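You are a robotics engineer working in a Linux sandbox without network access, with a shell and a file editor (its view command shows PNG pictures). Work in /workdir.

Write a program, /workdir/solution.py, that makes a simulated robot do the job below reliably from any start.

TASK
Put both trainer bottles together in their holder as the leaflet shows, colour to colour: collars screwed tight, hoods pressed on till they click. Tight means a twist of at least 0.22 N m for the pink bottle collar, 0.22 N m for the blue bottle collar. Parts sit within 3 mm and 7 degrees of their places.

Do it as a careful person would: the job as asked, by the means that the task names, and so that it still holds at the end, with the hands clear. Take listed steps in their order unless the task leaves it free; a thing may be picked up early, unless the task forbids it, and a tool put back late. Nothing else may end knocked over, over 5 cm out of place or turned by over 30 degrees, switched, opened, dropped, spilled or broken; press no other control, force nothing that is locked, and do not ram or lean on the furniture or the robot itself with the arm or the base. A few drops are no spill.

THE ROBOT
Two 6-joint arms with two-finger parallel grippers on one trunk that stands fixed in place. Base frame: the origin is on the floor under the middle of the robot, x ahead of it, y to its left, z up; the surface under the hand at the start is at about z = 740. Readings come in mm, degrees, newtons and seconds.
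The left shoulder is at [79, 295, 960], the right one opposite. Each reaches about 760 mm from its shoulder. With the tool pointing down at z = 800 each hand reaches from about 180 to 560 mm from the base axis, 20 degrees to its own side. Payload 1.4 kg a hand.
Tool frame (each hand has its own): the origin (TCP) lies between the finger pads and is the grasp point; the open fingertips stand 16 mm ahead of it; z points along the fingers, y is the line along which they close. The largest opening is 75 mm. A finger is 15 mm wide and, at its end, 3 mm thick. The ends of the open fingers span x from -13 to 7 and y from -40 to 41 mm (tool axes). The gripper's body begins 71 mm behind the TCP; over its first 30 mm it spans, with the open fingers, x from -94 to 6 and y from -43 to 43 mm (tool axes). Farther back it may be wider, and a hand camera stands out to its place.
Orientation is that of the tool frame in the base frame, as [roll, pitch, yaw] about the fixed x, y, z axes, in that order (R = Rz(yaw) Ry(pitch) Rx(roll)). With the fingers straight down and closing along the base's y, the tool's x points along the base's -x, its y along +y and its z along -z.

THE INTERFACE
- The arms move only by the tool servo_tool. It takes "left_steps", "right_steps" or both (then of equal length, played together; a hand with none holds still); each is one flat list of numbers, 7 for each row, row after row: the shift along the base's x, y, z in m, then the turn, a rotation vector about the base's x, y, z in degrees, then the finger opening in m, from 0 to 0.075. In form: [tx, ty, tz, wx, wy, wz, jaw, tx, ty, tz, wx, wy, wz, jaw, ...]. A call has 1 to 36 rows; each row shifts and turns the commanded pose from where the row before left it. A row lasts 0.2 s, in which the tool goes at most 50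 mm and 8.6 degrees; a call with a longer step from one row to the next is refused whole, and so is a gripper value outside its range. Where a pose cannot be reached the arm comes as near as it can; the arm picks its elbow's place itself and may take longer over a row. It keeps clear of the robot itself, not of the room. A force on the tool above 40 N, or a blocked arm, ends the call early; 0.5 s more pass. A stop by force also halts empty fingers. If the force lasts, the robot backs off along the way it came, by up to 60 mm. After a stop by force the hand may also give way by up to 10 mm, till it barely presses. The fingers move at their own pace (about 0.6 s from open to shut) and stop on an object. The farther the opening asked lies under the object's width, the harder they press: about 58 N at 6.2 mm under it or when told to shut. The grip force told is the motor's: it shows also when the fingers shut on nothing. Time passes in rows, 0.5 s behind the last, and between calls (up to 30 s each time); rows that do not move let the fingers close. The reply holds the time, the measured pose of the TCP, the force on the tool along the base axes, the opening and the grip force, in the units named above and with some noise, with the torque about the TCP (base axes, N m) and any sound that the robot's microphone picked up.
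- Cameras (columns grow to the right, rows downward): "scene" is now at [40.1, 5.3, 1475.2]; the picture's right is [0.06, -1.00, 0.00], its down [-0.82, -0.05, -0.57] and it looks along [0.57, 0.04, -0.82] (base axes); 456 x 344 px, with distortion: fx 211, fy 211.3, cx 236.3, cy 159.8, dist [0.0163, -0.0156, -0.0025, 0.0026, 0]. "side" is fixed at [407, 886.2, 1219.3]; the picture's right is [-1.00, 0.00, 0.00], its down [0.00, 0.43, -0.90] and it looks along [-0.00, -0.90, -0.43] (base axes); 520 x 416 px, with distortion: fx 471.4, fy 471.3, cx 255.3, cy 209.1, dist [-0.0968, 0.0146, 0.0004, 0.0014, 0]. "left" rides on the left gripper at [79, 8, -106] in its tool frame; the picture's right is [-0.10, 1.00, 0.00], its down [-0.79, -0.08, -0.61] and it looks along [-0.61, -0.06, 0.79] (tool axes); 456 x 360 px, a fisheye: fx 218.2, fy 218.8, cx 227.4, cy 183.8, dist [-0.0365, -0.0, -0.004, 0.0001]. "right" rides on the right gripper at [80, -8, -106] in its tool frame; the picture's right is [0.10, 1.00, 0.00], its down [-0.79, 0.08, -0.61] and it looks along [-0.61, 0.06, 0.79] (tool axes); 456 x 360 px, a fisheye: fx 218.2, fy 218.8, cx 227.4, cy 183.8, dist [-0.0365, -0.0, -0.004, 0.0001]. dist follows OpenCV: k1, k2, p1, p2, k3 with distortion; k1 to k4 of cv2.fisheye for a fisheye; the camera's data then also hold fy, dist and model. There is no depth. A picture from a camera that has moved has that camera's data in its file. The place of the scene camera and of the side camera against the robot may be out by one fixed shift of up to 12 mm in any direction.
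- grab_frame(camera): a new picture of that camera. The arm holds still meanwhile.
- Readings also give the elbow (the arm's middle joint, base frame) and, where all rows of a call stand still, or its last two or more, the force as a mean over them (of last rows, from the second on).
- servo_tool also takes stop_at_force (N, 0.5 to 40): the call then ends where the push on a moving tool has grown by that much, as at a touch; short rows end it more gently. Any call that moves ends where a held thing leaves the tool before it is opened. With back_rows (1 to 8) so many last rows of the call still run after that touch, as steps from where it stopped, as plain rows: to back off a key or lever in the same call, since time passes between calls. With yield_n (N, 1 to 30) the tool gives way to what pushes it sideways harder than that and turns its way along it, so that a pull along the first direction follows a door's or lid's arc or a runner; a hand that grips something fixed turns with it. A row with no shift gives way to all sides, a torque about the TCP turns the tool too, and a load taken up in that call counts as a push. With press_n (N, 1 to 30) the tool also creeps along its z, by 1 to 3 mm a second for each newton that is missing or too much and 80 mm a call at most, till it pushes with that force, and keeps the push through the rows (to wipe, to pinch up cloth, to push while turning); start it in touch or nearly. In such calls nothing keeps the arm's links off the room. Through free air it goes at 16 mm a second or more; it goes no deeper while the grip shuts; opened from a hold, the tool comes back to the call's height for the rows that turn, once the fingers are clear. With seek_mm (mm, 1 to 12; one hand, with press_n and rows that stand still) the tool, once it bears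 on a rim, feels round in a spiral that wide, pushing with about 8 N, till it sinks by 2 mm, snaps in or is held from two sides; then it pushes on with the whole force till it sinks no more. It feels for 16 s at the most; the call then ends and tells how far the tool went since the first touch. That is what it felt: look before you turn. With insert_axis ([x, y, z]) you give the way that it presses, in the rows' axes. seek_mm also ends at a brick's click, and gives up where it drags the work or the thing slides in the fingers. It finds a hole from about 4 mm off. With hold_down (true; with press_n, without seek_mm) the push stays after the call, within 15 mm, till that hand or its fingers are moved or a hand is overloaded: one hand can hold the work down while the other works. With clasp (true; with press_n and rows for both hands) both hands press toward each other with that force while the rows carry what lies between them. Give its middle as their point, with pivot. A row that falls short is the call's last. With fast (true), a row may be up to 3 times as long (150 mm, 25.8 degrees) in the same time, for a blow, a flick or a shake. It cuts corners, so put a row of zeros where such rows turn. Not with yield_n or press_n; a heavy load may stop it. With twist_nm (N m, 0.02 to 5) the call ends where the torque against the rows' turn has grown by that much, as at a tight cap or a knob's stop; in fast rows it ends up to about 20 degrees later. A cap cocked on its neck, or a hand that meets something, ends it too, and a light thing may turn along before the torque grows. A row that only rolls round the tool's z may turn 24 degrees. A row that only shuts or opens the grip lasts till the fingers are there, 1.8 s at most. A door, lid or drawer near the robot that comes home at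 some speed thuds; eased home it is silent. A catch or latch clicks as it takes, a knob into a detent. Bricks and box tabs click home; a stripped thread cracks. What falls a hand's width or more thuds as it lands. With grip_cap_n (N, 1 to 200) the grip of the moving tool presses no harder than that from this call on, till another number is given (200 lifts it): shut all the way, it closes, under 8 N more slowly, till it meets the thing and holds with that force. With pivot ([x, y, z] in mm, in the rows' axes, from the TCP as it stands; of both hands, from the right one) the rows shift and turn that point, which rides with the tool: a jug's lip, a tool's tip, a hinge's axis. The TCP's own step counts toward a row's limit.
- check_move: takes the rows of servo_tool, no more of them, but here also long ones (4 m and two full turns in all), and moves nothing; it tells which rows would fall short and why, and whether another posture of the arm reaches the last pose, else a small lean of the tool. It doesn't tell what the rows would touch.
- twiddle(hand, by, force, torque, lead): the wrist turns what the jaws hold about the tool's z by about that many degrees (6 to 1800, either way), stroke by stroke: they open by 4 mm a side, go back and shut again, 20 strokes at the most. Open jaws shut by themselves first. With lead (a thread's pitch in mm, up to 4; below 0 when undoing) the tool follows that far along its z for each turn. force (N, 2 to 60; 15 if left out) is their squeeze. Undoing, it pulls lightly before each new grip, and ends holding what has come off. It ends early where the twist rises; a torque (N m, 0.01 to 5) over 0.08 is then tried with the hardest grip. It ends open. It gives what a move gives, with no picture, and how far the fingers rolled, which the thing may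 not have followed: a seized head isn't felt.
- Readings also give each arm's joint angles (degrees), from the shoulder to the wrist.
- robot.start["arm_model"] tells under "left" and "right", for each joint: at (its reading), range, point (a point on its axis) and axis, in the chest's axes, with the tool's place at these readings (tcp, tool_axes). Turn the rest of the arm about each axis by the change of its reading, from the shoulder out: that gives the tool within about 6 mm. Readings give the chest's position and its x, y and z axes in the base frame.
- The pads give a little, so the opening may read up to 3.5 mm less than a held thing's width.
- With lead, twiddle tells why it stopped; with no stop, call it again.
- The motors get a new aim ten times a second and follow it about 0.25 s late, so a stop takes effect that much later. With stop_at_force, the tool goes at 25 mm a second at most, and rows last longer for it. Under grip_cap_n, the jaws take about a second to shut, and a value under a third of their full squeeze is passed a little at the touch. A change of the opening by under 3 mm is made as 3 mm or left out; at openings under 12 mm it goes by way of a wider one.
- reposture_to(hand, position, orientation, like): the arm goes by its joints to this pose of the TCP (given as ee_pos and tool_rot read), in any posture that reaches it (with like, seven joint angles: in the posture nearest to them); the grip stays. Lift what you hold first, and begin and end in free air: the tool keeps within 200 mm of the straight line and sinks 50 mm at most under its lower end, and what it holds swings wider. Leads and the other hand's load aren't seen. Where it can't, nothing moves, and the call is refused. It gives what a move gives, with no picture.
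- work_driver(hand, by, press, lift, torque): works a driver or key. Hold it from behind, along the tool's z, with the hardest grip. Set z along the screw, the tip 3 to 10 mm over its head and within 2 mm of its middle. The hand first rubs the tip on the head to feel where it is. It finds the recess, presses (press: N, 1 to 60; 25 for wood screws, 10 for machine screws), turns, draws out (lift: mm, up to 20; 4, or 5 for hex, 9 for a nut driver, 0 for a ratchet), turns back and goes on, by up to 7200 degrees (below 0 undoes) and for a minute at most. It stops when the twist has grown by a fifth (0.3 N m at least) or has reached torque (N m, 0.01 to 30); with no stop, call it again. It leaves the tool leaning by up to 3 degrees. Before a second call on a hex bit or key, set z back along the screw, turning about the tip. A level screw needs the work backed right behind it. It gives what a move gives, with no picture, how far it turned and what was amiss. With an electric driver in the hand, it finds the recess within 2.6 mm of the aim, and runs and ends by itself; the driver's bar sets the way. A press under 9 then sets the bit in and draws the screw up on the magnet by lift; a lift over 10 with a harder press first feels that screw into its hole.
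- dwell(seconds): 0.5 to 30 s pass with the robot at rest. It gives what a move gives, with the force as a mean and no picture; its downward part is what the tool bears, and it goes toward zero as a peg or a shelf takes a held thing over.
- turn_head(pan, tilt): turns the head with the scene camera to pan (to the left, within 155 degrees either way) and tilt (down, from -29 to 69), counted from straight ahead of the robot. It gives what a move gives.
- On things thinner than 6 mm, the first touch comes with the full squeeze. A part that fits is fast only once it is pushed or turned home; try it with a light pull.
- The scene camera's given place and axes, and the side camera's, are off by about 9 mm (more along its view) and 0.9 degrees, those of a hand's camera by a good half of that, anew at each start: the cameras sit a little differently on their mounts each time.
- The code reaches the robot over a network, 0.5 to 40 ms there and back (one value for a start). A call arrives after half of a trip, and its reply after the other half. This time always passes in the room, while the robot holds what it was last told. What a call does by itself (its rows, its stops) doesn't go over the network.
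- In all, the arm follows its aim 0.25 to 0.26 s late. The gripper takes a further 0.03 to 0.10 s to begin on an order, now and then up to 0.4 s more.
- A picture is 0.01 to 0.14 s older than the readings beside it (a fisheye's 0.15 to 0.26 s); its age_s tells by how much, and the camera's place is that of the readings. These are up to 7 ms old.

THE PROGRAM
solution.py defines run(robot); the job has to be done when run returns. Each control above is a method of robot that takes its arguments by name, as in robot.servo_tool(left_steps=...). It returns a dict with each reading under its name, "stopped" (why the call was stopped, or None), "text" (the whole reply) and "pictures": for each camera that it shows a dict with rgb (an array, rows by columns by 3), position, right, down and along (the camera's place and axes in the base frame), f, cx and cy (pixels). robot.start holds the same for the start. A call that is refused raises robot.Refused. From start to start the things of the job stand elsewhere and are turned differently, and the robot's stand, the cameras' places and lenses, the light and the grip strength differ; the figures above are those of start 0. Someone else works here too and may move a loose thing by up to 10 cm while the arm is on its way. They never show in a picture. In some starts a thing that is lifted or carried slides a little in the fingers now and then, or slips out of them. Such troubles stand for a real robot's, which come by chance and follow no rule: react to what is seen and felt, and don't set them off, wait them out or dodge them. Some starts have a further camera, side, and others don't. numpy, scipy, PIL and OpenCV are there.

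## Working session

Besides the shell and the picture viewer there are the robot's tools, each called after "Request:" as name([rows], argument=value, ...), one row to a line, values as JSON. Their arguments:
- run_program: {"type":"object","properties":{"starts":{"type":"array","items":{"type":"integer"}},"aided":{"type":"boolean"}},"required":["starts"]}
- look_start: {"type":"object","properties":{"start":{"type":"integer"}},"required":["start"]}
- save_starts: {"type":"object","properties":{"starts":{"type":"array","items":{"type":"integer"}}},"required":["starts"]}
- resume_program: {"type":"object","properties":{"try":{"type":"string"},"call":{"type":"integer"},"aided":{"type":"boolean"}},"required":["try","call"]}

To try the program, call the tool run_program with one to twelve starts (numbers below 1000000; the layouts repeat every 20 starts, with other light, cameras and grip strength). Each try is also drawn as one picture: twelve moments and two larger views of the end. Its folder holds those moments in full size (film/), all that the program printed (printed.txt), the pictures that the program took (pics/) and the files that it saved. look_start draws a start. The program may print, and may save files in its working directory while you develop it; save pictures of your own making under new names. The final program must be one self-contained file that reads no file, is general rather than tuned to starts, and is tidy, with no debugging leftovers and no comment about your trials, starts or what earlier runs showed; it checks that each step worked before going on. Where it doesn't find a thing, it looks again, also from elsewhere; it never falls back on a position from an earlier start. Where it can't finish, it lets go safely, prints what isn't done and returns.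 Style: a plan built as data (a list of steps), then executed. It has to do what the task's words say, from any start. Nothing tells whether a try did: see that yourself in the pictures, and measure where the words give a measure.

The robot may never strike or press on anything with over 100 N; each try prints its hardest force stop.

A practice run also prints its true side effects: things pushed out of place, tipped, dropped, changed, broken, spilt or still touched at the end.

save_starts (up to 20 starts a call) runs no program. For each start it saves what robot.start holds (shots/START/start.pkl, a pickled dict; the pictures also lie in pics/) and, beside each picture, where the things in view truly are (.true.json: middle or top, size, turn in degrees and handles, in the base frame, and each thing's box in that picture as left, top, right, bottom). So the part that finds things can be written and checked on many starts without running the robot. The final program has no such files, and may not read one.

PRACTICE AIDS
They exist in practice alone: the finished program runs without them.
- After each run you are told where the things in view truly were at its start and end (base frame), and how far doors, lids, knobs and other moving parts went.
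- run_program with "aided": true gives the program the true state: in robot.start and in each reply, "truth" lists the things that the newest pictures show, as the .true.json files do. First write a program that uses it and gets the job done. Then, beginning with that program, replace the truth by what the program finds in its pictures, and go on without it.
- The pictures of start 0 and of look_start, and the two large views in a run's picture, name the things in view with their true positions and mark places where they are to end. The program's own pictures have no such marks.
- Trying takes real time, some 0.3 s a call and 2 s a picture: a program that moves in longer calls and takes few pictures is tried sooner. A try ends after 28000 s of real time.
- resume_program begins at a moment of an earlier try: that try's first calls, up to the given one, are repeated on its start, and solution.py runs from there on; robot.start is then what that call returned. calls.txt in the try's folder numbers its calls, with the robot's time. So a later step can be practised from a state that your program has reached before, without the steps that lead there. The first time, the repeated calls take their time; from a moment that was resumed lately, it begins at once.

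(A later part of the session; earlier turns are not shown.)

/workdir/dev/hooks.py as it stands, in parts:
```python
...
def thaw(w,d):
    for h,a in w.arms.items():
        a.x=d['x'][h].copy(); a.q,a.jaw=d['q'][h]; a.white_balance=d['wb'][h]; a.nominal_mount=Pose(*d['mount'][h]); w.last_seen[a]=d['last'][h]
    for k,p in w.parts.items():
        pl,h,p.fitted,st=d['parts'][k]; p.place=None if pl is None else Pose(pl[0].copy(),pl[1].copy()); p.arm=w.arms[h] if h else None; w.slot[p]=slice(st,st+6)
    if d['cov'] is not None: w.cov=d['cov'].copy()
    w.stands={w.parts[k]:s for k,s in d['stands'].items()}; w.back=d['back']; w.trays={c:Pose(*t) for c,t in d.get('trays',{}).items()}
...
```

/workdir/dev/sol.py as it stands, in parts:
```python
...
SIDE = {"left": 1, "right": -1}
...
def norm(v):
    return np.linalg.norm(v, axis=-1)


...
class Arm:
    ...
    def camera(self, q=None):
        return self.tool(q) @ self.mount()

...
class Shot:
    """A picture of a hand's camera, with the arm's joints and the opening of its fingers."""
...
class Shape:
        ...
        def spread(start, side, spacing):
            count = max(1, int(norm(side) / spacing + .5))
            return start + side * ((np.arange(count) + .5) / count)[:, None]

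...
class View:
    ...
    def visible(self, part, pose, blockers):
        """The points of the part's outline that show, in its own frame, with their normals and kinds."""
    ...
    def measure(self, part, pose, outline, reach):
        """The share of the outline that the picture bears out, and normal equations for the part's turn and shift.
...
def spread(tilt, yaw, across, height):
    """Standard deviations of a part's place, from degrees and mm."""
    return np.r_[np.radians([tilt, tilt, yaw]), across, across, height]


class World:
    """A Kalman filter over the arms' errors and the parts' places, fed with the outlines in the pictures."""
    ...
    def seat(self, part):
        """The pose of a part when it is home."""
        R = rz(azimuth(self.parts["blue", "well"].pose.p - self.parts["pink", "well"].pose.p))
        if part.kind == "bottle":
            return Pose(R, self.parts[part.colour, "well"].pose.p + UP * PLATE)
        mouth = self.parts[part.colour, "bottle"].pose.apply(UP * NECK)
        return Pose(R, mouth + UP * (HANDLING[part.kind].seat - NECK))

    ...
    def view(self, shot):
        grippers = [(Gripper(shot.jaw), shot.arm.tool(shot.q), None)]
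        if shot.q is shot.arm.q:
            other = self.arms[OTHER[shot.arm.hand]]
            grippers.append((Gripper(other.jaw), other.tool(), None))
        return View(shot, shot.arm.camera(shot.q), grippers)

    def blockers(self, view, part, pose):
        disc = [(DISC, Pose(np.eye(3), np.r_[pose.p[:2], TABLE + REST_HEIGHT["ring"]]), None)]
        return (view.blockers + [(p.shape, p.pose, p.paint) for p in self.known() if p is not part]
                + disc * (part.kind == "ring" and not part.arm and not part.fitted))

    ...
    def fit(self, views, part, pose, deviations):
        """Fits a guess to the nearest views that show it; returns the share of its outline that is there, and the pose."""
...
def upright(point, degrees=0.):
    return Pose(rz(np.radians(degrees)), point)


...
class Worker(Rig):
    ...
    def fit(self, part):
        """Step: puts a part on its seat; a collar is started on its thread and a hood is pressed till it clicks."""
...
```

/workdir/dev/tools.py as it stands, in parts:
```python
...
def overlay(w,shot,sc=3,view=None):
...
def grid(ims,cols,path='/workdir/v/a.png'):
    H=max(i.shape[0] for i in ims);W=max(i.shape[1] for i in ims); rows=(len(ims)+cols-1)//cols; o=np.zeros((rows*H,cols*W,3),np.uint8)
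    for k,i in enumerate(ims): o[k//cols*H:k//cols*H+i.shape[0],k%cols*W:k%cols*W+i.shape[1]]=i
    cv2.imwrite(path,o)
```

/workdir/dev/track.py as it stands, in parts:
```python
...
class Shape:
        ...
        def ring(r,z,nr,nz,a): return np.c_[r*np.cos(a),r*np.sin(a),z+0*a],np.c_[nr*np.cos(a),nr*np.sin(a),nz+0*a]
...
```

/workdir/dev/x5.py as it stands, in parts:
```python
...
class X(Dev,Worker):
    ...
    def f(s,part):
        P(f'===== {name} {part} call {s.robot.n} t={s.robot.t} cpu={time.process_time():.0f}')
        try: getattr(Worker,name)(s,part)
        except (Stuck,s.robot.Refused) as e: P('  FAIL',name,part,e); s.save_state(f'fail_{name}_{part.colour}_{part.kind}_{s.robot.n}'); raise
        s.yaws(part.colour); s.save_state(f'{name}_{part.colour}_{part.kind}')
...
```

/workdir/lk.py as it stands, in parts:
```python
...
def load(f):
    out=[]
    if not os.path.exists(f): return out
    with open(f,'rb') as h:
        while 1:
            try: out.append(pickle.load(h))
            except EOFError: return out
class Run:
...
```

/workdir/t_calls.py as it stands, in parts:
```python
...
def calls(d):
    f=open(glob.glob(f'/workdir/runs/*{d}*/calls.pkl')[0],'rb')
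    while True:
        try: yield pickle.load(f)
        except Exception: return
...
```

```bash
cd /workdir && cat > t_hd2.py <<'EOF'
import sys; a=sys.argv[1:]; sys.argv=['x']
from lk import *
r=Run('/workdir/runs/'+a[0]); st=pickle.load(open(f'/workdir/runs/{a[0]}/state_{a[1]}.pkl','rb')); col=a[2]; n=int(a[3])
w=World(r.start); thaw(w,st['world'])
shots=[Shot(w.arms[h],cv2.imdecode(r.calls[n+i][3]['png'],1),w.arms[h].q,w.arms[h].jaw) for i,h in enumerate(SIDE)]
T=r.calls[n][3]['truth']+r.calls[n+1][3]['truth']; ring=w.parts[col,'ring']; t=[t for t in T if col+' handle' in t['name']][0]
views=[w.view(s) for s in shots]
print('ring',ring.pose.p,'seat',w.seat(ring).p,'true yaw',t['yaw']%180)
fits=sorted(((*w.fit(views,ring,upright(w.seat(ring).p,k),spread(1,6,1.5,1.5)),k) for k in range(0,180,6)),key=lambda f:-f[0])
print([(round(float(f[0]),2),round(np.degrees(f[1].yaw))%180) for f in fits[:7]])
pose=upright(w.seat(ring).p,t['yaw'])
for v in views:
    o=v.visible(ring,pose,w.blockers(v,ring,pose)); print(len(o[0]),norm(v.camera.p-pose.p), len(o[0]) and v.measure(ring,pose,o,2)[0])
ring.place=pose; grid([overlay(w,s,2) for s in shots],2,a[4])
EOF
python3 t_hd2.py 015_start81 fail_tighten_blue_collar_453 blue 452 v/a.png; python3 t_hd2.py 015_start75 fail_tighten_blue_collar_526 blue 525 v/b.png; python3 -c "
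import cv2,numpy as np
cv2.imwrite('v/a.png',np.r_[cv2.imread('v/a.png'),cv2.imread('v/b.png')])"; python3 t_calls.py 2>&1 | head -3; sed -n 1,12p t_calls.py
```

```text
ring [513.1 -23.  837.5] seat [512.1 -23.5 838.5] true yaw 143.0
[(0.43, 136), (0.41, 147), (0.4, 151), (0.39, 138), (0.38, 172), (0.37, 160), (0.35, 131)]
41 381.7012720266307 0.39453797078714137
84 163.87534015884884 0.36552167790276663
ring [329.3  -1.  837.8] seat [328.9  -0.9 838.3] true yaw 69.0
[(0.0, 0), (0.0, 6), (0.0, 12), (0.0, 18), (0.0, 24), (0.0, 30), (0.0, 36)]
0 252.12407232181272 0
0 254.41753244751268 0
Traceback (most recent call last):
  File "/workdir/t_calls.py", line 10, in <module>
    d,a,b=sys.argv[1],int(sys.argv[2]),int(sys.argv[3])
import sys; sys.path.insert(0,'/workdir/dev')
from tools import *
import glob
def calls(d):
    f=open(glob.glob(f'/workdir/runs/*{d}*/calls.pkl')[0],'rb')
    while True:
        try: yield pickle.load(f)
        except Exception: return
if __name__=='__main__':
  d,a,b=sys.argv[1],int(sys.argv[2]),int(sys.argv[3])
  for n,name,kw,e in calls(d):
    if a<=n<=b and name=='servo_tool':
```

View /workdir/v/a.png

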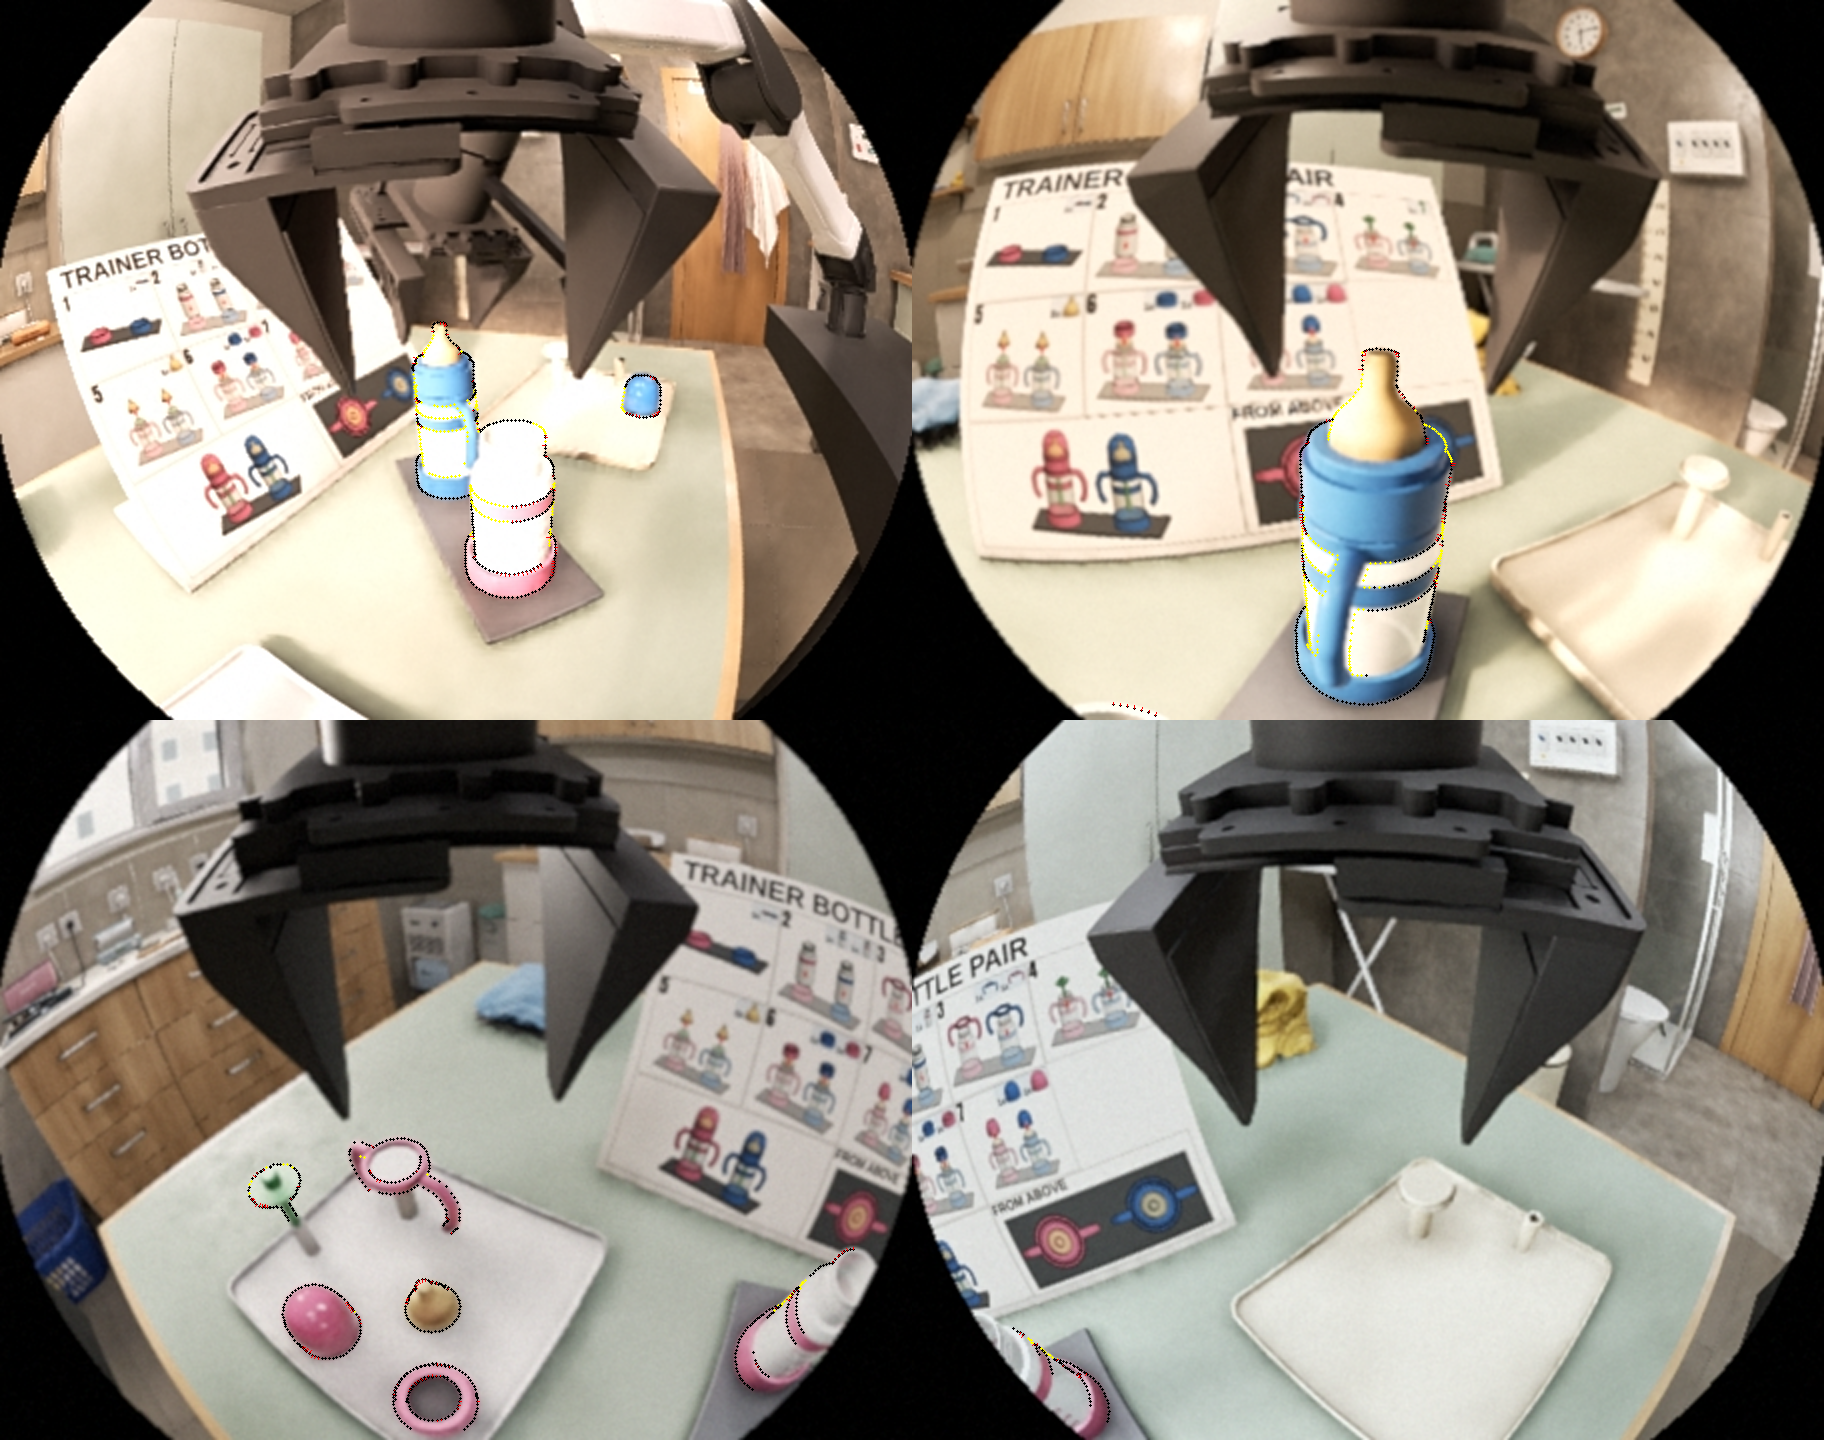

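```bash
cd /workdir && sed -n 272,332p runs/015_start82/out.txt | grep -v "blue [rstch]" | cut -c1-200
```

```text
   twisted 140 n325 z 869.1 lag [ 2.9  3.6 -6.4] [-0.3  0.7 -0. ] F [-1.2, -1.1, 2.3] T [-0.05, -0.01, 0.06] w 50.8 g 34.3
   fingers right 68.5 None n327 z 870.5 lag [ 2.5  2.7 -1.7] [-1.2  0.5 -0.2] F [2.9, 3.1, -0.7] T [-0.02, -0.05, -0.05] w 68.9 g 0.1
  handles 56.7
     T  we [530.9 -65.5 754. ] y97 t0 bo [530. -66. 804.] y119 t0 ri [530. -65. 812.] y-119 t0 te [530. -65. 881.] y-163 t0 co [530. -66. 863.] y129 t0
  look 331 r pwe0 pbo2 pri9 pte0 pco5 
   fingers right 0 36 n335 z 872.0 lag [ 4.9  3.  -2.8] [ 1.2 -0.7 -0. ] F [1.3, 0.4, 1.7] T [-0.03, -0.01, -0.04] w 51.1 g 30.7
   twisted 140 n336 z 870.7 lag [ 4.4  6.6 -7. ] [ 0.3 -0.1 -0.8] F [-0.8, 0.1, 2.7] T [-0.1, 0.11, 0.02] w 51.1 g 31.1
   fingers right 68.5 None n338 z 871.7 lag [ 3.2  2.8 -1.7] [-1.2  0.2 -0.1] F [2.1, 3.3, 0.1] T [-0.01, -0.06, -0.04] w 67.9 g 0.1
  handles 9.6
     T  we [529.9 -65.5 754. ] y97 t0 bo [530. -66. 804.] y66 t0 ri [530. -66. 812.] y-171 t0 te [530. -66. 881.] y144 t0 co [530. -66. 862.] y-10 t0
  look 345 r pwe0 pbo1 pri0 pte0 pco0 
  look 348 r pwe1 pbo2 pri9 pst0 pte0 pco10 
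  look 350 r pwe1 pbo3 pri9 pte0 pco10 
   fingers right 0 36 n352 z 870.1 lag [ 3.1  1.3 -3.5] [ 1.2 -0.7  0. ] F [1.1, -0.7, 0.6] T [-0.07, 0.04, 0.02] w 50.4 g 35.4
   twisted 140 n353 z 869.3 lag [ 2.6  3.9 -7.6] [-0.3  0.5 -0.4] F [-2.7, -3.2, 3.7] T [-0.04, 0.02, 0.02] w 50.4 g 35.5
   fingers right 68.5 None n355 z 872.0 lag [ 3.2  2.6 -3. ] [-1.   0.5  0.2] F [-0.1, -1.3, -0.8] T [-0.04, -0.03, -0.01] w 68.6 g 0.1
  FAIL screw_down pink collar the handles of the pink ring don't show
#### state fail_screw_down_pink_collar_360 call 360 t=378.0
  RECOVER 360
      pink well [516.7 -68.8 741.6] lean 1.9 yaw 9 true [528.8 -65.6 754. ] [740.0, 768.0] 96.0 0
      pink bottle [525.8 -66.6 748. ] lean 0.3 yaw -28 true [528. -66. 804.] [748.0, 860.0] 5.0 0
      pink ring [520.2 -70.4 837.9] lean 0.2 yaw 9 true [528. -66. 812.] [781.0, 844.0] 128.0 0
      pink straw [526.3 -66.6 774.4] lean 0.6 yaw -47 true [528. -66. 824.] [775.0, 872.0] 70.0 0
      pink teat [525.9 -66.3 861. ] lean 0.5 yaw -38 true [528. -65. 881.] [861.0, 901.0] 83.0 0
      pink collar [527.  -66.6 849.9] lean 0.1 yaw 0 true [528. -66. 861.] [849.0, 874.0] -149.0 0
      pink hood [410.5 312.6 743.7] lean 0.6 yaw 8 true [420. 315. 766.] [744.0, 788.0] -90.0 0
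      blue well [502.8  60.2 741.4] lean 0.2 yaw -3 true [515.2  63.6 754. ] [740.0, 768.0] 96.0 0
      blue bottle [503.9  61.8 747.4] lean 1.0 yaw 29 true [515.  63. 804.] [748.0, 860.0] -68.0 0
===== screw_down pink collar call 380 t=399.7 cpu=36
  handles 126.7
     T  we [528.8 -65.6 754. ] y96 t0 bo [528. -66. 804.] y5 t0 ri [528. -66. 812.] y128 t0 te [528. -65. 881.] y83 t0 co [528. -66. 861.] y-149 t0
  look 385 r pwe1 pbo2 pri1 pte0 pco1 
  FAIL screw_down pink collar the pink collar is not where it was
#### state fail_screw_down_pink_collar_386 call 386 t=411.9
  RECOVER 386
      pink well [518.5 -68.8 741. ] lean 2.7 yaw 9 true [528.8 -65.6 754. ] [740.0, 768.0] 96.0 0
      pink bottle [525.5 -66.5 748. ] lean 0.3 yaw -28 true [528. -66. 804.] [748.0, 860.0] 5.0 0
      pink ring [519.2 -68.2 835.1] lean 0.1 yaw 128 true [528. -66. 812.] [781.0, 844.0] 128.0 0
      pink straw [526.  -66.5 774.3] lean 0.6 yaw -47 true [528. -66. 824.] [775.0, 872.0] 70.0 0
      pink teat [525.7 -66.1 860.9] lean 0.5 yaw -38 true [528. -65. 881.] [861.0, 901.0] 83.0 0
      pink collar [526.5 -66.4 849.7] lean 0.1 yaw -0 true [528. -66. 861.] [849.0, 874.0] -149.0 0
      pink hood [411.1 312.8 743.3] lean 1.0 yaw 7 true [420. 315. 766.] [744.0, 788.0] -90.0 0
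      blue well [504.   60.6 741.2] lean 1.0 yaw -2 true [515.2  63.6 754. ] [740.0, 768.0] 96.0 0
      blue bottle [503.9  61.4 747.3] lean 1.0 yaw 29 true [515.  63. 804.] [748.0, 860.0] -68.0 0
===== screw_down pink collar call 406 t=432.5 cpu=40
  handles 128.5
     T  we [528.8 -65.6 754. ] y96 t0 bo [528. -66. 804.] y5 t0 ri [528. -66. 812.] y128 t0 te [528. -65. 881.] y83 t0 co [528. -66. 861.] y-149 t0
  look 411 r pwe7 pbo2 pri6 pte0 pco0 
  FAIL screw_down pink collar the pink collar is not where it was
#### state fail_screw_down_pink_collar_412 call 412 t=445.3
```

```bash
cd /workdir && grep -n "===== fit blue teat" runs/015_start83/out.txt; awk '/===== fit blue teat/{f=1} f' runs/015_start83/out.txt | grep -v "  pink \|blue [wbrsch]" | cut -c1-220 | head -50
```

```text
147:===== fit blue teat call 178 t=164.9 cpu=18
173:===== fit blue teat call 218 t=213.2 cpu=22
192:===== fit blue teat call 241 t=239.4 cpu=24
===== fit blue teat call 178 t=164.9 cpu=18
  look 180 r bwe9 bbo8 bri9 bst4 bte10 bco9 bho8 
  look 182 r bwe8 bbo9 bri10 bst2 bte10 bco9 bho10 
  look 184 r bwe8 bbo9 bri10 bte10 bco10 bho10 
   fingers right 16 200 n185 z 789.4 lag [ 0.   0.4 -3.7] [-0.1 -0.7 -0.6] F [-0.3, -0.3, 1.2] T [-0.03, -0.03, 0.05] w 15.7 g 0.0
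   fingers right 8 None n186 z 789.4 lag [ 0.   0.  -3.7] [-0.1 -0.7 -0.5] F [-0.4, 0.1, 2.2] T [-0.02, 0.05, 0.04] w 8.6 g 6.2
  look 188 r bwe9 bbo8 bri9 bst3 bte9 bco9 bho9  | held teat 0.93 in [12.5  0.1 42.9] lean 3.2 off [ -13.2 -279.7  -66.8] true [ -13. -279.] z[795.0, 835.0] t0
   sunk to 788.7 n196 z 789.4 lag [ 0.7  0.8 -2.5] [ 0.1 -0.6 -0.2] F [-1.0, -0.1, 4.2] T [-0.02, -0.03, 0.0] w 8.6 g 6.3
   fingers right 28 None n197 z 787.9 lag [ 1.3  1.2 -0.9] [ 0.2 -0.9 -0.2] F [-3.0, -1.2, 1.0] T [0.0, 0.02, -0.01] w 27.5 g 0.0
  FAIL fit blue teat no way to the seat of the blue teat with this grip
#### state fail_fit_blue_teat_197 call 197 t=190.7
  RECOVER 197
      blue teat [ 437.7 -253.8  744.4] lean 2.4 yaw -3 true [ 458. -254.  764.] [744.0, 784.0] -90.0 0
===== fit blue teat call 218 t=213.2 cpu=22
  look 220 r bwe8 bbo9 bri8 bst4 bte0 bco9 bho7 
  FAIL fit blue teat the blue teat is not where it was
#### state fail_fit_blue_teat_221 call 221 t=219.1
  RECOVER 221
      blue teat [ 432.4 -322.8  744.1] lean 1.2 yaw -1 true [ 453. -323.  764.] [744.0, 784.0] -75.0 0
===== fit blue teat call 241 t=239.4 cpu=24
  look 243 r bwe8 bri10 bte9 bco10 bho6 
  look 245 r bwe9 bri9 bte10 bco9 bho6 
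  look 247 r bwe9 bte8 bco9 bho6 
   fingers right 16 200 n248 z 788.9 lag [ 1.2  1.6 -1.4] [ 0.1 -0.7 -0.1] F [-1.4, 0.2, 0.2] T [0.02, 0.01, -0.03] w 15.7 g 0.1
   fingers right 8 None n249 z 788.3 lag [ 1.   0.6 -0.8] [ 0.2 -0.7 -0.2] F [-2.9, -0.2, 1.1] T [0.02, -0.04, 0.0] w 8.4 g 6.8
  look 251 r bwe8 bri10 bte9 bco10 bho6  | held teat 0.89 in [12.   0.  41.4] lean 3.6 off [ -16.1 -349.5  -64.9] true [ -15. -349.] z[795.0, 835.0] t0
   sunk to 787.2 n260 z 787.6 lag [ 3.3  1.3 -1.5] [ 0.1 -1.4  0. ] F [-2.6, 0.3, 8.9] T [0.06, 0.08, 0.03] w 8.4 g 5.9
   fingers right 28 None n261 z 786.6 lag [ 1.1  1.3 -0.8] [ 0.2 -0.5  0.1] F [0.0, -0.1, 2.0] T [0.01, -0.01, -0.02] w 28.4 g 0.1
  FAIL fit blue teat no way to the seat of the blue teat with this grip
#### state fail_fit_blue_teat_261 call 261 t=267.6
```

```bash
cd /workdir && sed -n 223,272p runs/015_start82/out.txt | cut -c1-230; python3 - <<'EOF'
import sys; sys.argv=['x']
from lk import *
C=load('runs/015_start82/calls.pkl')
for n,name,kw,e in C[286:356]:
    if name=='servo_tool' and 'right_steps' in kw: print(n,e['time_s'],len(kw['right_steps'])//7,e['right_ee_pos'],e['right_tool_rot'],e['right_joint angles'],e['right_contact_force'],e['stopped'])
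EOF
```

```text
===== fit pink collar call 251 t=223.4 cpu=24
  look 254 r pco9 pho10 bwe10 bbo8 
  look 256 r pco8 pho10 bwe10 bbo7 
  look 258 r pco9 pho9 bwe10 bbo7 
   fingers right 0 20 n261 z 765.9 lag [2.3 2.2 5.2] [ 0.3 -1.2  0.4] F [0.3, 0.4, 0.8] T [0.03, 0.0, 0.0] w 51.1 g 19.6
  look 263 r pco9 pho2 bwe10 bbo2  | held collar 0.94 in [ 6.2  0.3 18.6] lean 2.0 off [-124.6  268.1  -45.6] true [-124.  268.] z[798.0, 823.0] t0
  look 265 l pwe10 pbo8 pri8 pst0 pte10 bwe9 bbo5  | held collar -1.00 in [ 6.2  0.3 18.6] lean 1.8 off [-123.5  269.4  -43.3] true [-123.  269.] z[799.0, 825.0] t0
  look 267 r pwe9 pbo8 pri9 pst0 pte9 pco8 bwe9 bbo8  | held collar 0.80 in [ 6.2  0.3 18.8] lean 1.8 off [-5.5 -4.2 71.4] true [-7. -2.] z[915.0, 940.0] t1
  look 268 r pwe9 pbo8 pri9 pst1 pte9 pco8 bwe9 bbo8  | held collar 0.82 in [ 6.1  0.3 18.8] lean 1.7 off [-5.5 -4.1 71.4] true [-7. -2.] z[915.0, 940.0] t1
  look 270 r pwe9 pbo8 pri9 pst1 pte8 pco8 bwe8 bbo9  | held collar 0.83 in [ 6.1  0.4 18.9] lean 1.0 off [-0.4 -0.8 56.8] true [-1.  1.] z[899.0, 926.0] t1
  look 271 l pwe10 pbo9 pri9 pst0 pte10 pco10 bwe8 bbo4  | held collar 1.00 in [ 5.9  0.4 19.2] lean 0.9 off [-0.4 -0.4 56.6] true [-1.  1.] z[899.0, 926.0] t1
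  look 273 r pwe9 pbo7 pri9 pst1 pte9 pco8 bwe9 bbo9  | held collar 0.80 in [ 6.   0.4 19.1] lean 0.2 off [-0.2 -0.3 58.2] true [-1.  1.] z[901.0, 928.0] t2
  look 274 l pwe10 pbo9 pri9 pst0 pte10 bwe8 bbo4  | held collar -1.00 in [ 6.   0.4 19.1] lean 0.2 off [-0.2 -0.3 58.2] true [-1.  1.] z[901.0, 928.0] t2
  look 276 r pwe9 pbo8 pri9 pst1 pte9 pco8 bwe9 bbo8  | held collar 0.78 in [ 6.   0.4 19.1] lean 0.3 off [-0.3 -0.4 58.1] true [-1.  1.] z[901.0, 928.0] t2
  look 277 l pwe10 pbo9 pri9 pst0 pte10 pco10 bwe8 bbo4  | held collar 1.00 in [ 6.   0.4 19.1] lean 0.2 off [-0.3 -0.3 58.1] true [-1.  1.] z[901.0, 928.0] t2
  look 279 r pwe9 pbo8 pri7 pst0 pte5 pco7 bwe9 bbo8  | held collar 0.73 in [ 6.   0.4 19.1] lean 0.3 off [-0.7 -0.4 29.9] true [-1.  1.] z[873.0, 900.0] t2
  look 280 l pwe10 pbo8 pri8 pst0 pte8 pco10 bwe8 bbo4  | held collar 1.00 in [ 6.   0.4 19.1] lean 0.3 off [-0.7 -0.3 29.9] true [-1.  1.] z[873.0, 900.0] t2
  look 282 r pwe9 pbo8 pri7 pst0 pte5 pco8 bwe9 bbo9  | held collar 0.82 in [ 6.   0.5 19.1] lean 0.2 off [ 0.1 -0.  24.3] true [-1.  1.] z[868.0, 895.0] t2
  look 283 l pwe10 pbo8 pri8 pte6 pco10 bwe9 bbo4  | held collar 0.97 in [ 6.   0.5 19.1] lean 0.2 off [ 0.1 -0.1 24.4] true [-1.  1.] z[868.0, 895.0] t2
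   STOP 285 stopped in row 3 (right hand): the force on the tool changed by as much as was asked; the commanded pose now lies on the row's line, as far along as the tool got
   TEXT 285 ["stopped in row 3 (right hand): the force on the tool changed by as much as was asked; the commanded pose now lies on the row's line, as far along as the tool got"]
   STOP 287 stopped in row 4 (right hand): the force on the tool changed by as much as was asked; the commanded pose now lies on the row's line, as far along as the tool got
   TEXT 287 ["stopped in row 4 (right hand): the force on the tool changed by as much as was asked; the commanded pose now lies on the row's line, as far along as the tool got"]
   sunk to 866.8 n287 z 869.9 lag [ 4.5  1.3 -2.4] [ 0.6 -1.2  0.2] F [-3.7, -1.1, -0.7] T [0.03, 0.04, 0.01] w 51.1 g 20.3
  look 288 l pwe10 pbo9 pri9 pte9 pco7 bwe8 bbo4  | held collar 0.74 in [ 5.7  0.3 18.8] lean 1.2 off [-0.8  1.   7.7] true [-1.  0.] z[851.0, 877.0] t0
  look 289 r pwe9 pbo8 pri6 pte1 pco7 bwe9  | held collar 0.71 in [ 5.9  0.3 18.5] lean 0.3 off [ 0.  -0.9  7.4] true [-1.  0.] z[851.0, 877.0] t0
   twisted 120 n290 z 869.1 lag [-0.2  1.7 -6.6] [-1.2  0.8 -0.1] F [-4.0, -3.4, -0.3] T [-0.01, -0.05, 0.03] w 51.1 g 19.9
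   fingers right 68.5 None n292 z 871.2 lag [ 1.2  2.5 -1.9] [-0.7 -0.1  0.4] F [-0.6, 0.1, -1.5] T [0.0, 0.01, 0.0] w 68.2 g 0.1
     T  we [543.4 -58.8 754. ] y101 t0 bo [543. -58. 804.] y41 t0 ri [542. -58. 812.] y163 t0 st [543. -58. 824.] y107 t0 te [543. -58. 881.] y121 t0 co [543. -58. 864.] y-172 t0
#### state fit_pink_collar call 292 t=269.6
===== screw_down pink collar call 292 t=269.6 cpu=27
  handles 162.9
     T  we [543.4 -58.8 754. ] y101 t0 bo [543. -58. 804.] y41 t0 ri [542. -58. 812.] y163 t0 te [543. -58. 881.] y121 t0 co [543. -58. 864.] y-172 t0
  look 298 r pwe6 pbo6 pri8 pte6 pco7 
  look 300 r pwe8 pbo7 pri9 pte8 pco10 
  look 302 r pwe6 pbo6 pri9 pte8 pco10 
   fingers right 0 36 n304 z 870.0 lag [ 4.   1.  -2.8] [ 0.9 -0.9 -0.2] F [-4.8, 0.2, -1.3] T [0.08, 0.0, 0.03] w 51.1 g 31.5
   twisted 140 n305 z 869.2 lag [ 1.4  2.6 -7.6] [-0.7  1.1 -0.1] F [1.4, 3.2, 3.3] T [-0.09, 0.05, 0.0] w 51.1 g 31.1
   fingers right 68.5 None n307 z 871.7 lag [ 3.2  1.6 -2.6] [-1.4  0.1 -0. ] F [-1.8, -2.1, -0.3] T [0.0, -0.03, -0.03] w 68.2 g 0.1
  handles 65.8
     T  we [539.3 -60.  754. ] y100 t0 bo [539. -60. 804.] y-51 t0 ri [539. -61. 812.] y70 t0 te [539. -60. 881.] y27 t0 co [539. -60. 863.] y48 t0
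  look 311 r pwe2 pbo8 pri9 pte9 pco10 
   fingers right 0 36 n313 z 870.1 lag [ 3.6  1.3 -1.1] [ 1.2 -0.7 -0. ] F [1.0, -0.3, 0.3] T [-0.02, 0.01, -0.01] w 50.4 g 34.1
   twisted 140 n314 z 868.5 lag [ 0.8  2.3 -6.9] [-0.8  1.  -0.3] F [-2.6, -3.4, 2.7] T [-0.04, 0.01, -0.01] w 50.4 g 34.0
   fingers right 68.5 None n316 z 870.3 lag [ 3.1  2.4 -1.3] [-0.7  0.3 -0. ] F [1.4, 2.8, 0.3] T [-0.01, -0.06, 0.02] w 68.2 g 0.1
  handles 173.1
     T  we [537.2 -62.2 754. ] y99 t0 bo [536. -62. 804.] y-131 t0 ri [535. -61. 812.] y-9 t0 te [536. -62. 881.] y-52 t0 co [536. -62. 863.] y-91 t0
  look 320 r pwe1 pbo9 pri9 pte8 pco10 
   fingers right 0 36 n324 z 870.8 lag [4.4 2.9 0.7] [ 1.5 -0.9 -0.3] F [1.2, -0.9, 0.7] T [0.0, 0.01, -0.01] w 50.8 g 34.5
   twisted 140 n325 z 869.1 lag [ 2.9  3.6 -6.4] [-0.3  0.7 -0. ] F [-1.2, -1.1, 2.3] T [-0.05, -0.01, 0.06] w 50.8 g 34.3
287 261.5 4 [546.5, -57.6, 877.4] [-173.1, 42.9, -86.7] [18.9, 49.3, 0.0, 62.6, 45.9, 51.8, -63.9] [-3.7, -1.1, -0.7] stopped in row 4 (right hand): the force on the tool changed by as much as was asked; the commanded pose now lies on the row's line, as far along as the tool got
290 267.1 18 [532.5, -46.4, 872.4] [175.9, 38.8, 146.3] [34.7, 49.1, 0.0, 62.6, 47.3, 123.7, 60.5] [-4.0, -3.4, -0.3] None
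291 268.2 3 [532.2, -49.3, 874.3] [175.2, 38.6, 145.5] [34.3, 48.2, 0.0, 63.6, 46.9, 123.3, 60.7] [-0.8, -0.6, -2.1] None
292 269.6 3 [531.3, -48.9, 874.3] [175.2, 38.3, 145.5] [34.4, 48.2, 0.0, 63.5, 47.3, 123.2, 60.9] [-0.6, 0.1, -1.5] None
296 276.0 4 [529.3, -50.4, 915.9] [174.7, 37.9, 145.2] [34.2, 46.3, 0.0, 57.4, 55.1, 122.6, 60.9] [5.0, 4.9, 0.6] None
297 282.4 29 [537.7, -66.4, 924.0] [-170.6, 62.6, -73.1] [12.2, 53.5, 0.0, 51.6, 63.4, 27.6, -81.9] [4.9, -0.2, 0.4] None
299 283.6 3 [542.9, -61.9, 903.1] [-165.7, 63.8, -68.8] [12.2, 53.8, 0.0, 56.8, 55.2, 26.2, -81.3] [4.2, -0.1, 1.5] None
301 285.5 4 [544.4, -64.7, 882.0] [-167.7, 63.9, -70.7] [11.9, 55.8, 0.0, 57.9, 53.3, 26.1, -81.5] [0.0, 0.1, 0.4] None
303 286.5 2 [543.9, -63.9, 878.9] [-167.4, 63.9, -70.3] [12.0, 55.8, 0.0, 58.6, 52.4, 26.1, -81.5] [-0.3, -0.1, 1.8] None
304 289.0 3 [543.4, -63.3, 877.6] [-167.1, 64.2, -70.0] [12.0, 55.8, 0.0, 59.0, 51.9, 25.8, -81.5] [-4.8, 0.2, -1.3] None
305 294.9 21 [526.9, -48.2, 868.7] [175.0, 60.0, 134.4] [41.5, 53.2, 0.0, 63.6, 48.5, 149.0, 75.8] [1.4, 3.2, 3.3] None
306 296.1 3 [524.4, -50.2, 870.7] [172.5, 59.7, 132.1] [41.4, 51.3, 0.0, 66.7, 46.4, 148.7, 76.2] [2.0, 2.7, 0.5] None
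307 297.4 3 [523.7, -49.8, 871.3] [173.0, 59.1, 132.7] [41.4, 51.2, 0.0, 66.4, 46.9, 148.1, 76.1] [-1.8, -2.1, -0.3] None
310 302.8 21 [539.0, -69.6, 883.7] [-168.6, 62.7, -71.7] [11.8, 53.9, 0.0, 60.2, 53.5, 27.4, -82.1] [-4.8, -0.1, -1.7] None
312 303.9 2 [538.2, -65.4, 878.0] [-167.8, 63.8, -70.4] [12.0, 54.7, 0.0, 60.8, 52.1, 26.2, -82.2] [-0.6, -0.2, 1.2] None
313 305.7 3 [537.9, -64.6, 877.1] [-167.5, 63.9, -70.1] [12.1, 54.6, 0.0, 61.2, 51.6, 26.1, -82.1] [1.0, -0.3, 0.3] None
314 312.8 21 [524.6, -50.3, 867.8] [174.4, 59.7, 134.5] [41.3, 51.4, 0.0, 67.0, 45.4, 148.5, 74.6] [-2.6, -3.4, 2.7] None
315 314.0 3 [523.2, -52.1, 869.8] [172.5, 59.7, 132.7] [41.3, 50.1, 0.0, 69.2, 43.9, 148.5, 74.9] [3.1, 3.3, -0.2] None
316 315.3 3 [521.5, -52.7, 869.1] [173.0, 59.4, 133.3] [41.3, 49.6, 0.0, 70.0, 43.5, 148.2, 74.6] [1.4, 2.8, 0.3] None
319 320.6 21 [535.0, -70.2, 883.1] [-168.2, 62.7, -71.2] [11.8, 52.8, 0.0, 62.4, 52.5, 27.4, -82.3] [-4.0, 0.8, -0.1] None
321 321.8 2 [535.3, -67.3, 876.7] [-168.6, 63.7, -71.3] [11.9, 54.0, 0.0, 62.2, 51.8, 26.4, -82.3] [2.4, -0.5, 0.4] None
322 322.7 2 [535.4, -68.2, 875.2] [-168.3, 63.7, -71.1] [11.8, 54.0, 0.0, 62.5, 51.4, 26.4, -82.3] [4.6, 0.2, -0.9] None
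323 323.7 2 [536.1, -67.7, 877.6] [-167.5, 63.6, -70.4] [11.8, 53.7, 0.0, 62.5, 51.3, 26.4, -82.3] [4.8, 0.0, -0.9] None
324 325.4 3 [536.4, -67.8, 877.6] [-167.1, 63.7, -70.0] [11.8, 53.7, 0.0, 62.8, 50.9, 26.3, -82.3] [1.2, -0.9, 0.7] None
325 331.4 21 [518.1, -51.7, 867.9] [176.0, 59.6, 135.3] [41.7, 51.4, 0.0, 66.8, 48.1, 148.7, 76.4] [-1.2, -1.1, 2.3] None
326 332.5 3 [516.1, -54.9, 869.8] [173.6, 59.6, 133.1] [41.6, 49.3, 0.0, 70.3, 45.3, 148.7, 76.3] [2.9, 4.4, -0.5] None
327 333.8 3 [515.6, -54.4, 869.6] [173.7, 59.1, 133.5] [41.6, 49.2, 0.0, 70.4, 45.4, 148.1, 76.1] [2.9, 3.1, -0.7] None
330 339.4 21 [535.0, -72.2, 882.8] [-169.5, 62.6, -72.2] [11.6, 53.6, 0.0, 60.8, 54.7, 27.4, -83.2] [-6.2, 0.9, -1.0] None
332 340.6 2 [535.3, -69.3, 876.8] [-167.7, 63.6, -70.5] [11.7, 53.7, 0.0, 62.8, 51.6, 26.4, -82.7] [1.9, 0.0, 0.4] None
333 341.5 2 [535.4, -69.0, 875.0] [-167.4, 63.7, -70.2] [11.7, 53.7, 0.0, 63.2, 51.0, 26.3, -82.7] [5.0, -0.1, -0.5] None
334 342.5 2 [535.9, -69.1, 876.1] [-167.0, 63.6, -69.8] [11.7, 53.7, 0.0, 63.0, 51.0, 26.3, -82.7] [0.8, -0.1, -1.0] None
335 344.9 3 [536.2, -68.2, 878.9] [-167.2, 63.8, -70.5] [11.8, 53.2, 0.0, 63.5, 50.2, 26.2, -81.6] [1.3, 0.4, 1.7] None
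336 350.1 21 [517.9, -57.2, 869.4] [177.6, 59.9, 137.1] [41.4, 50.4, 0.0, 68.5, 46.8, 148.8, 74.8] [-0.8, 0.1, 2.7] None
337 351.2 3 [515.8, -60.3, 871.2] [175.4, 59.8, 135.1] [41.2, 48.4, 0.0, 71.8, 44.3, 148.6, 74.7] [3.2, 4.3, 0.3] None
338 352.6 3 [514.7, -60.0, 871.1] [175.7, 59.2, 135.6] [41.2, 48.2, 0.0, 72.0, 44.3, 148.0, 74.4] [2.1, 3.3, 0.1] None
341 354.6 4 [513.7, -60.9, 913.7] [175.8, 59.2, 135.8] [41.1, 45.4, 0.0, 66.8, 52.2, 147.9, 74.3] [2.7, 3.5, -0.1] None
344 362.5 33 [534.4, -70.7, 921.6] [-170.7, 62.8, -73.3] [11.8, 52.6, 0.0, 53.9, 62.8, 27.3, -82.7] [4.0, -0.4, 0.5] None
347 363.8 3 [530.3, -71.8, 899.4] [-167.8, 63.3, -70.1] [11.6, 51.7, 0.0, 61.0, 56.7, 26.6, -84.2] [5.3, -0.4, -0.3] None
349 365.6 4 [531.7, -73.1, 881.6] [-166.1, 63.7, -68.7] [11.3, 52.5, 0.0, 63.9, 52.5, 26.0, -84.5] [-3.1, 0.2, 1.5] None
351 366.7 2 [530.8, -71.4, 876.4] [-167.4, 63.8, -69.5] [11.5, 53.4, 0.0, 63.3, 53.0, 26.0, -84.8] [-4.7, -0.7, 0.7] None
352 368.4 3 [530.8, -71.2, 876.5] [-167.5, 63.8, -69.6] [11.5, 53.4, 0.0, 63.4, 52.9, 26.0, -84.6] [1.1, -0.7, 0.6] None
353 373.6 21 [520.1, -54.5, 868.7] [175.8, 59.8, 136.4] [41.4, 49.7, 0.0, 70.1, 43.8, 148.5, 73.3] [-2.7, -3.2, 3.7] None
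354 374.7 3 [517.0, -56.9, 871.4] [173.6, 59.5, 134.5] [41.3, 47.6, 0.0, 73.3, 41.6, 148.1, 73.3] [2.9, 3.9, -0.2] None
355 376.1 3 [516.9, -57.1, 871.7] [173.7, 59.4, 134.4] [41.2, 47.7, 0.0, 73.0, 42.0, 148.0, 73.6] [-0.1, -1.3, -0.8] None
```

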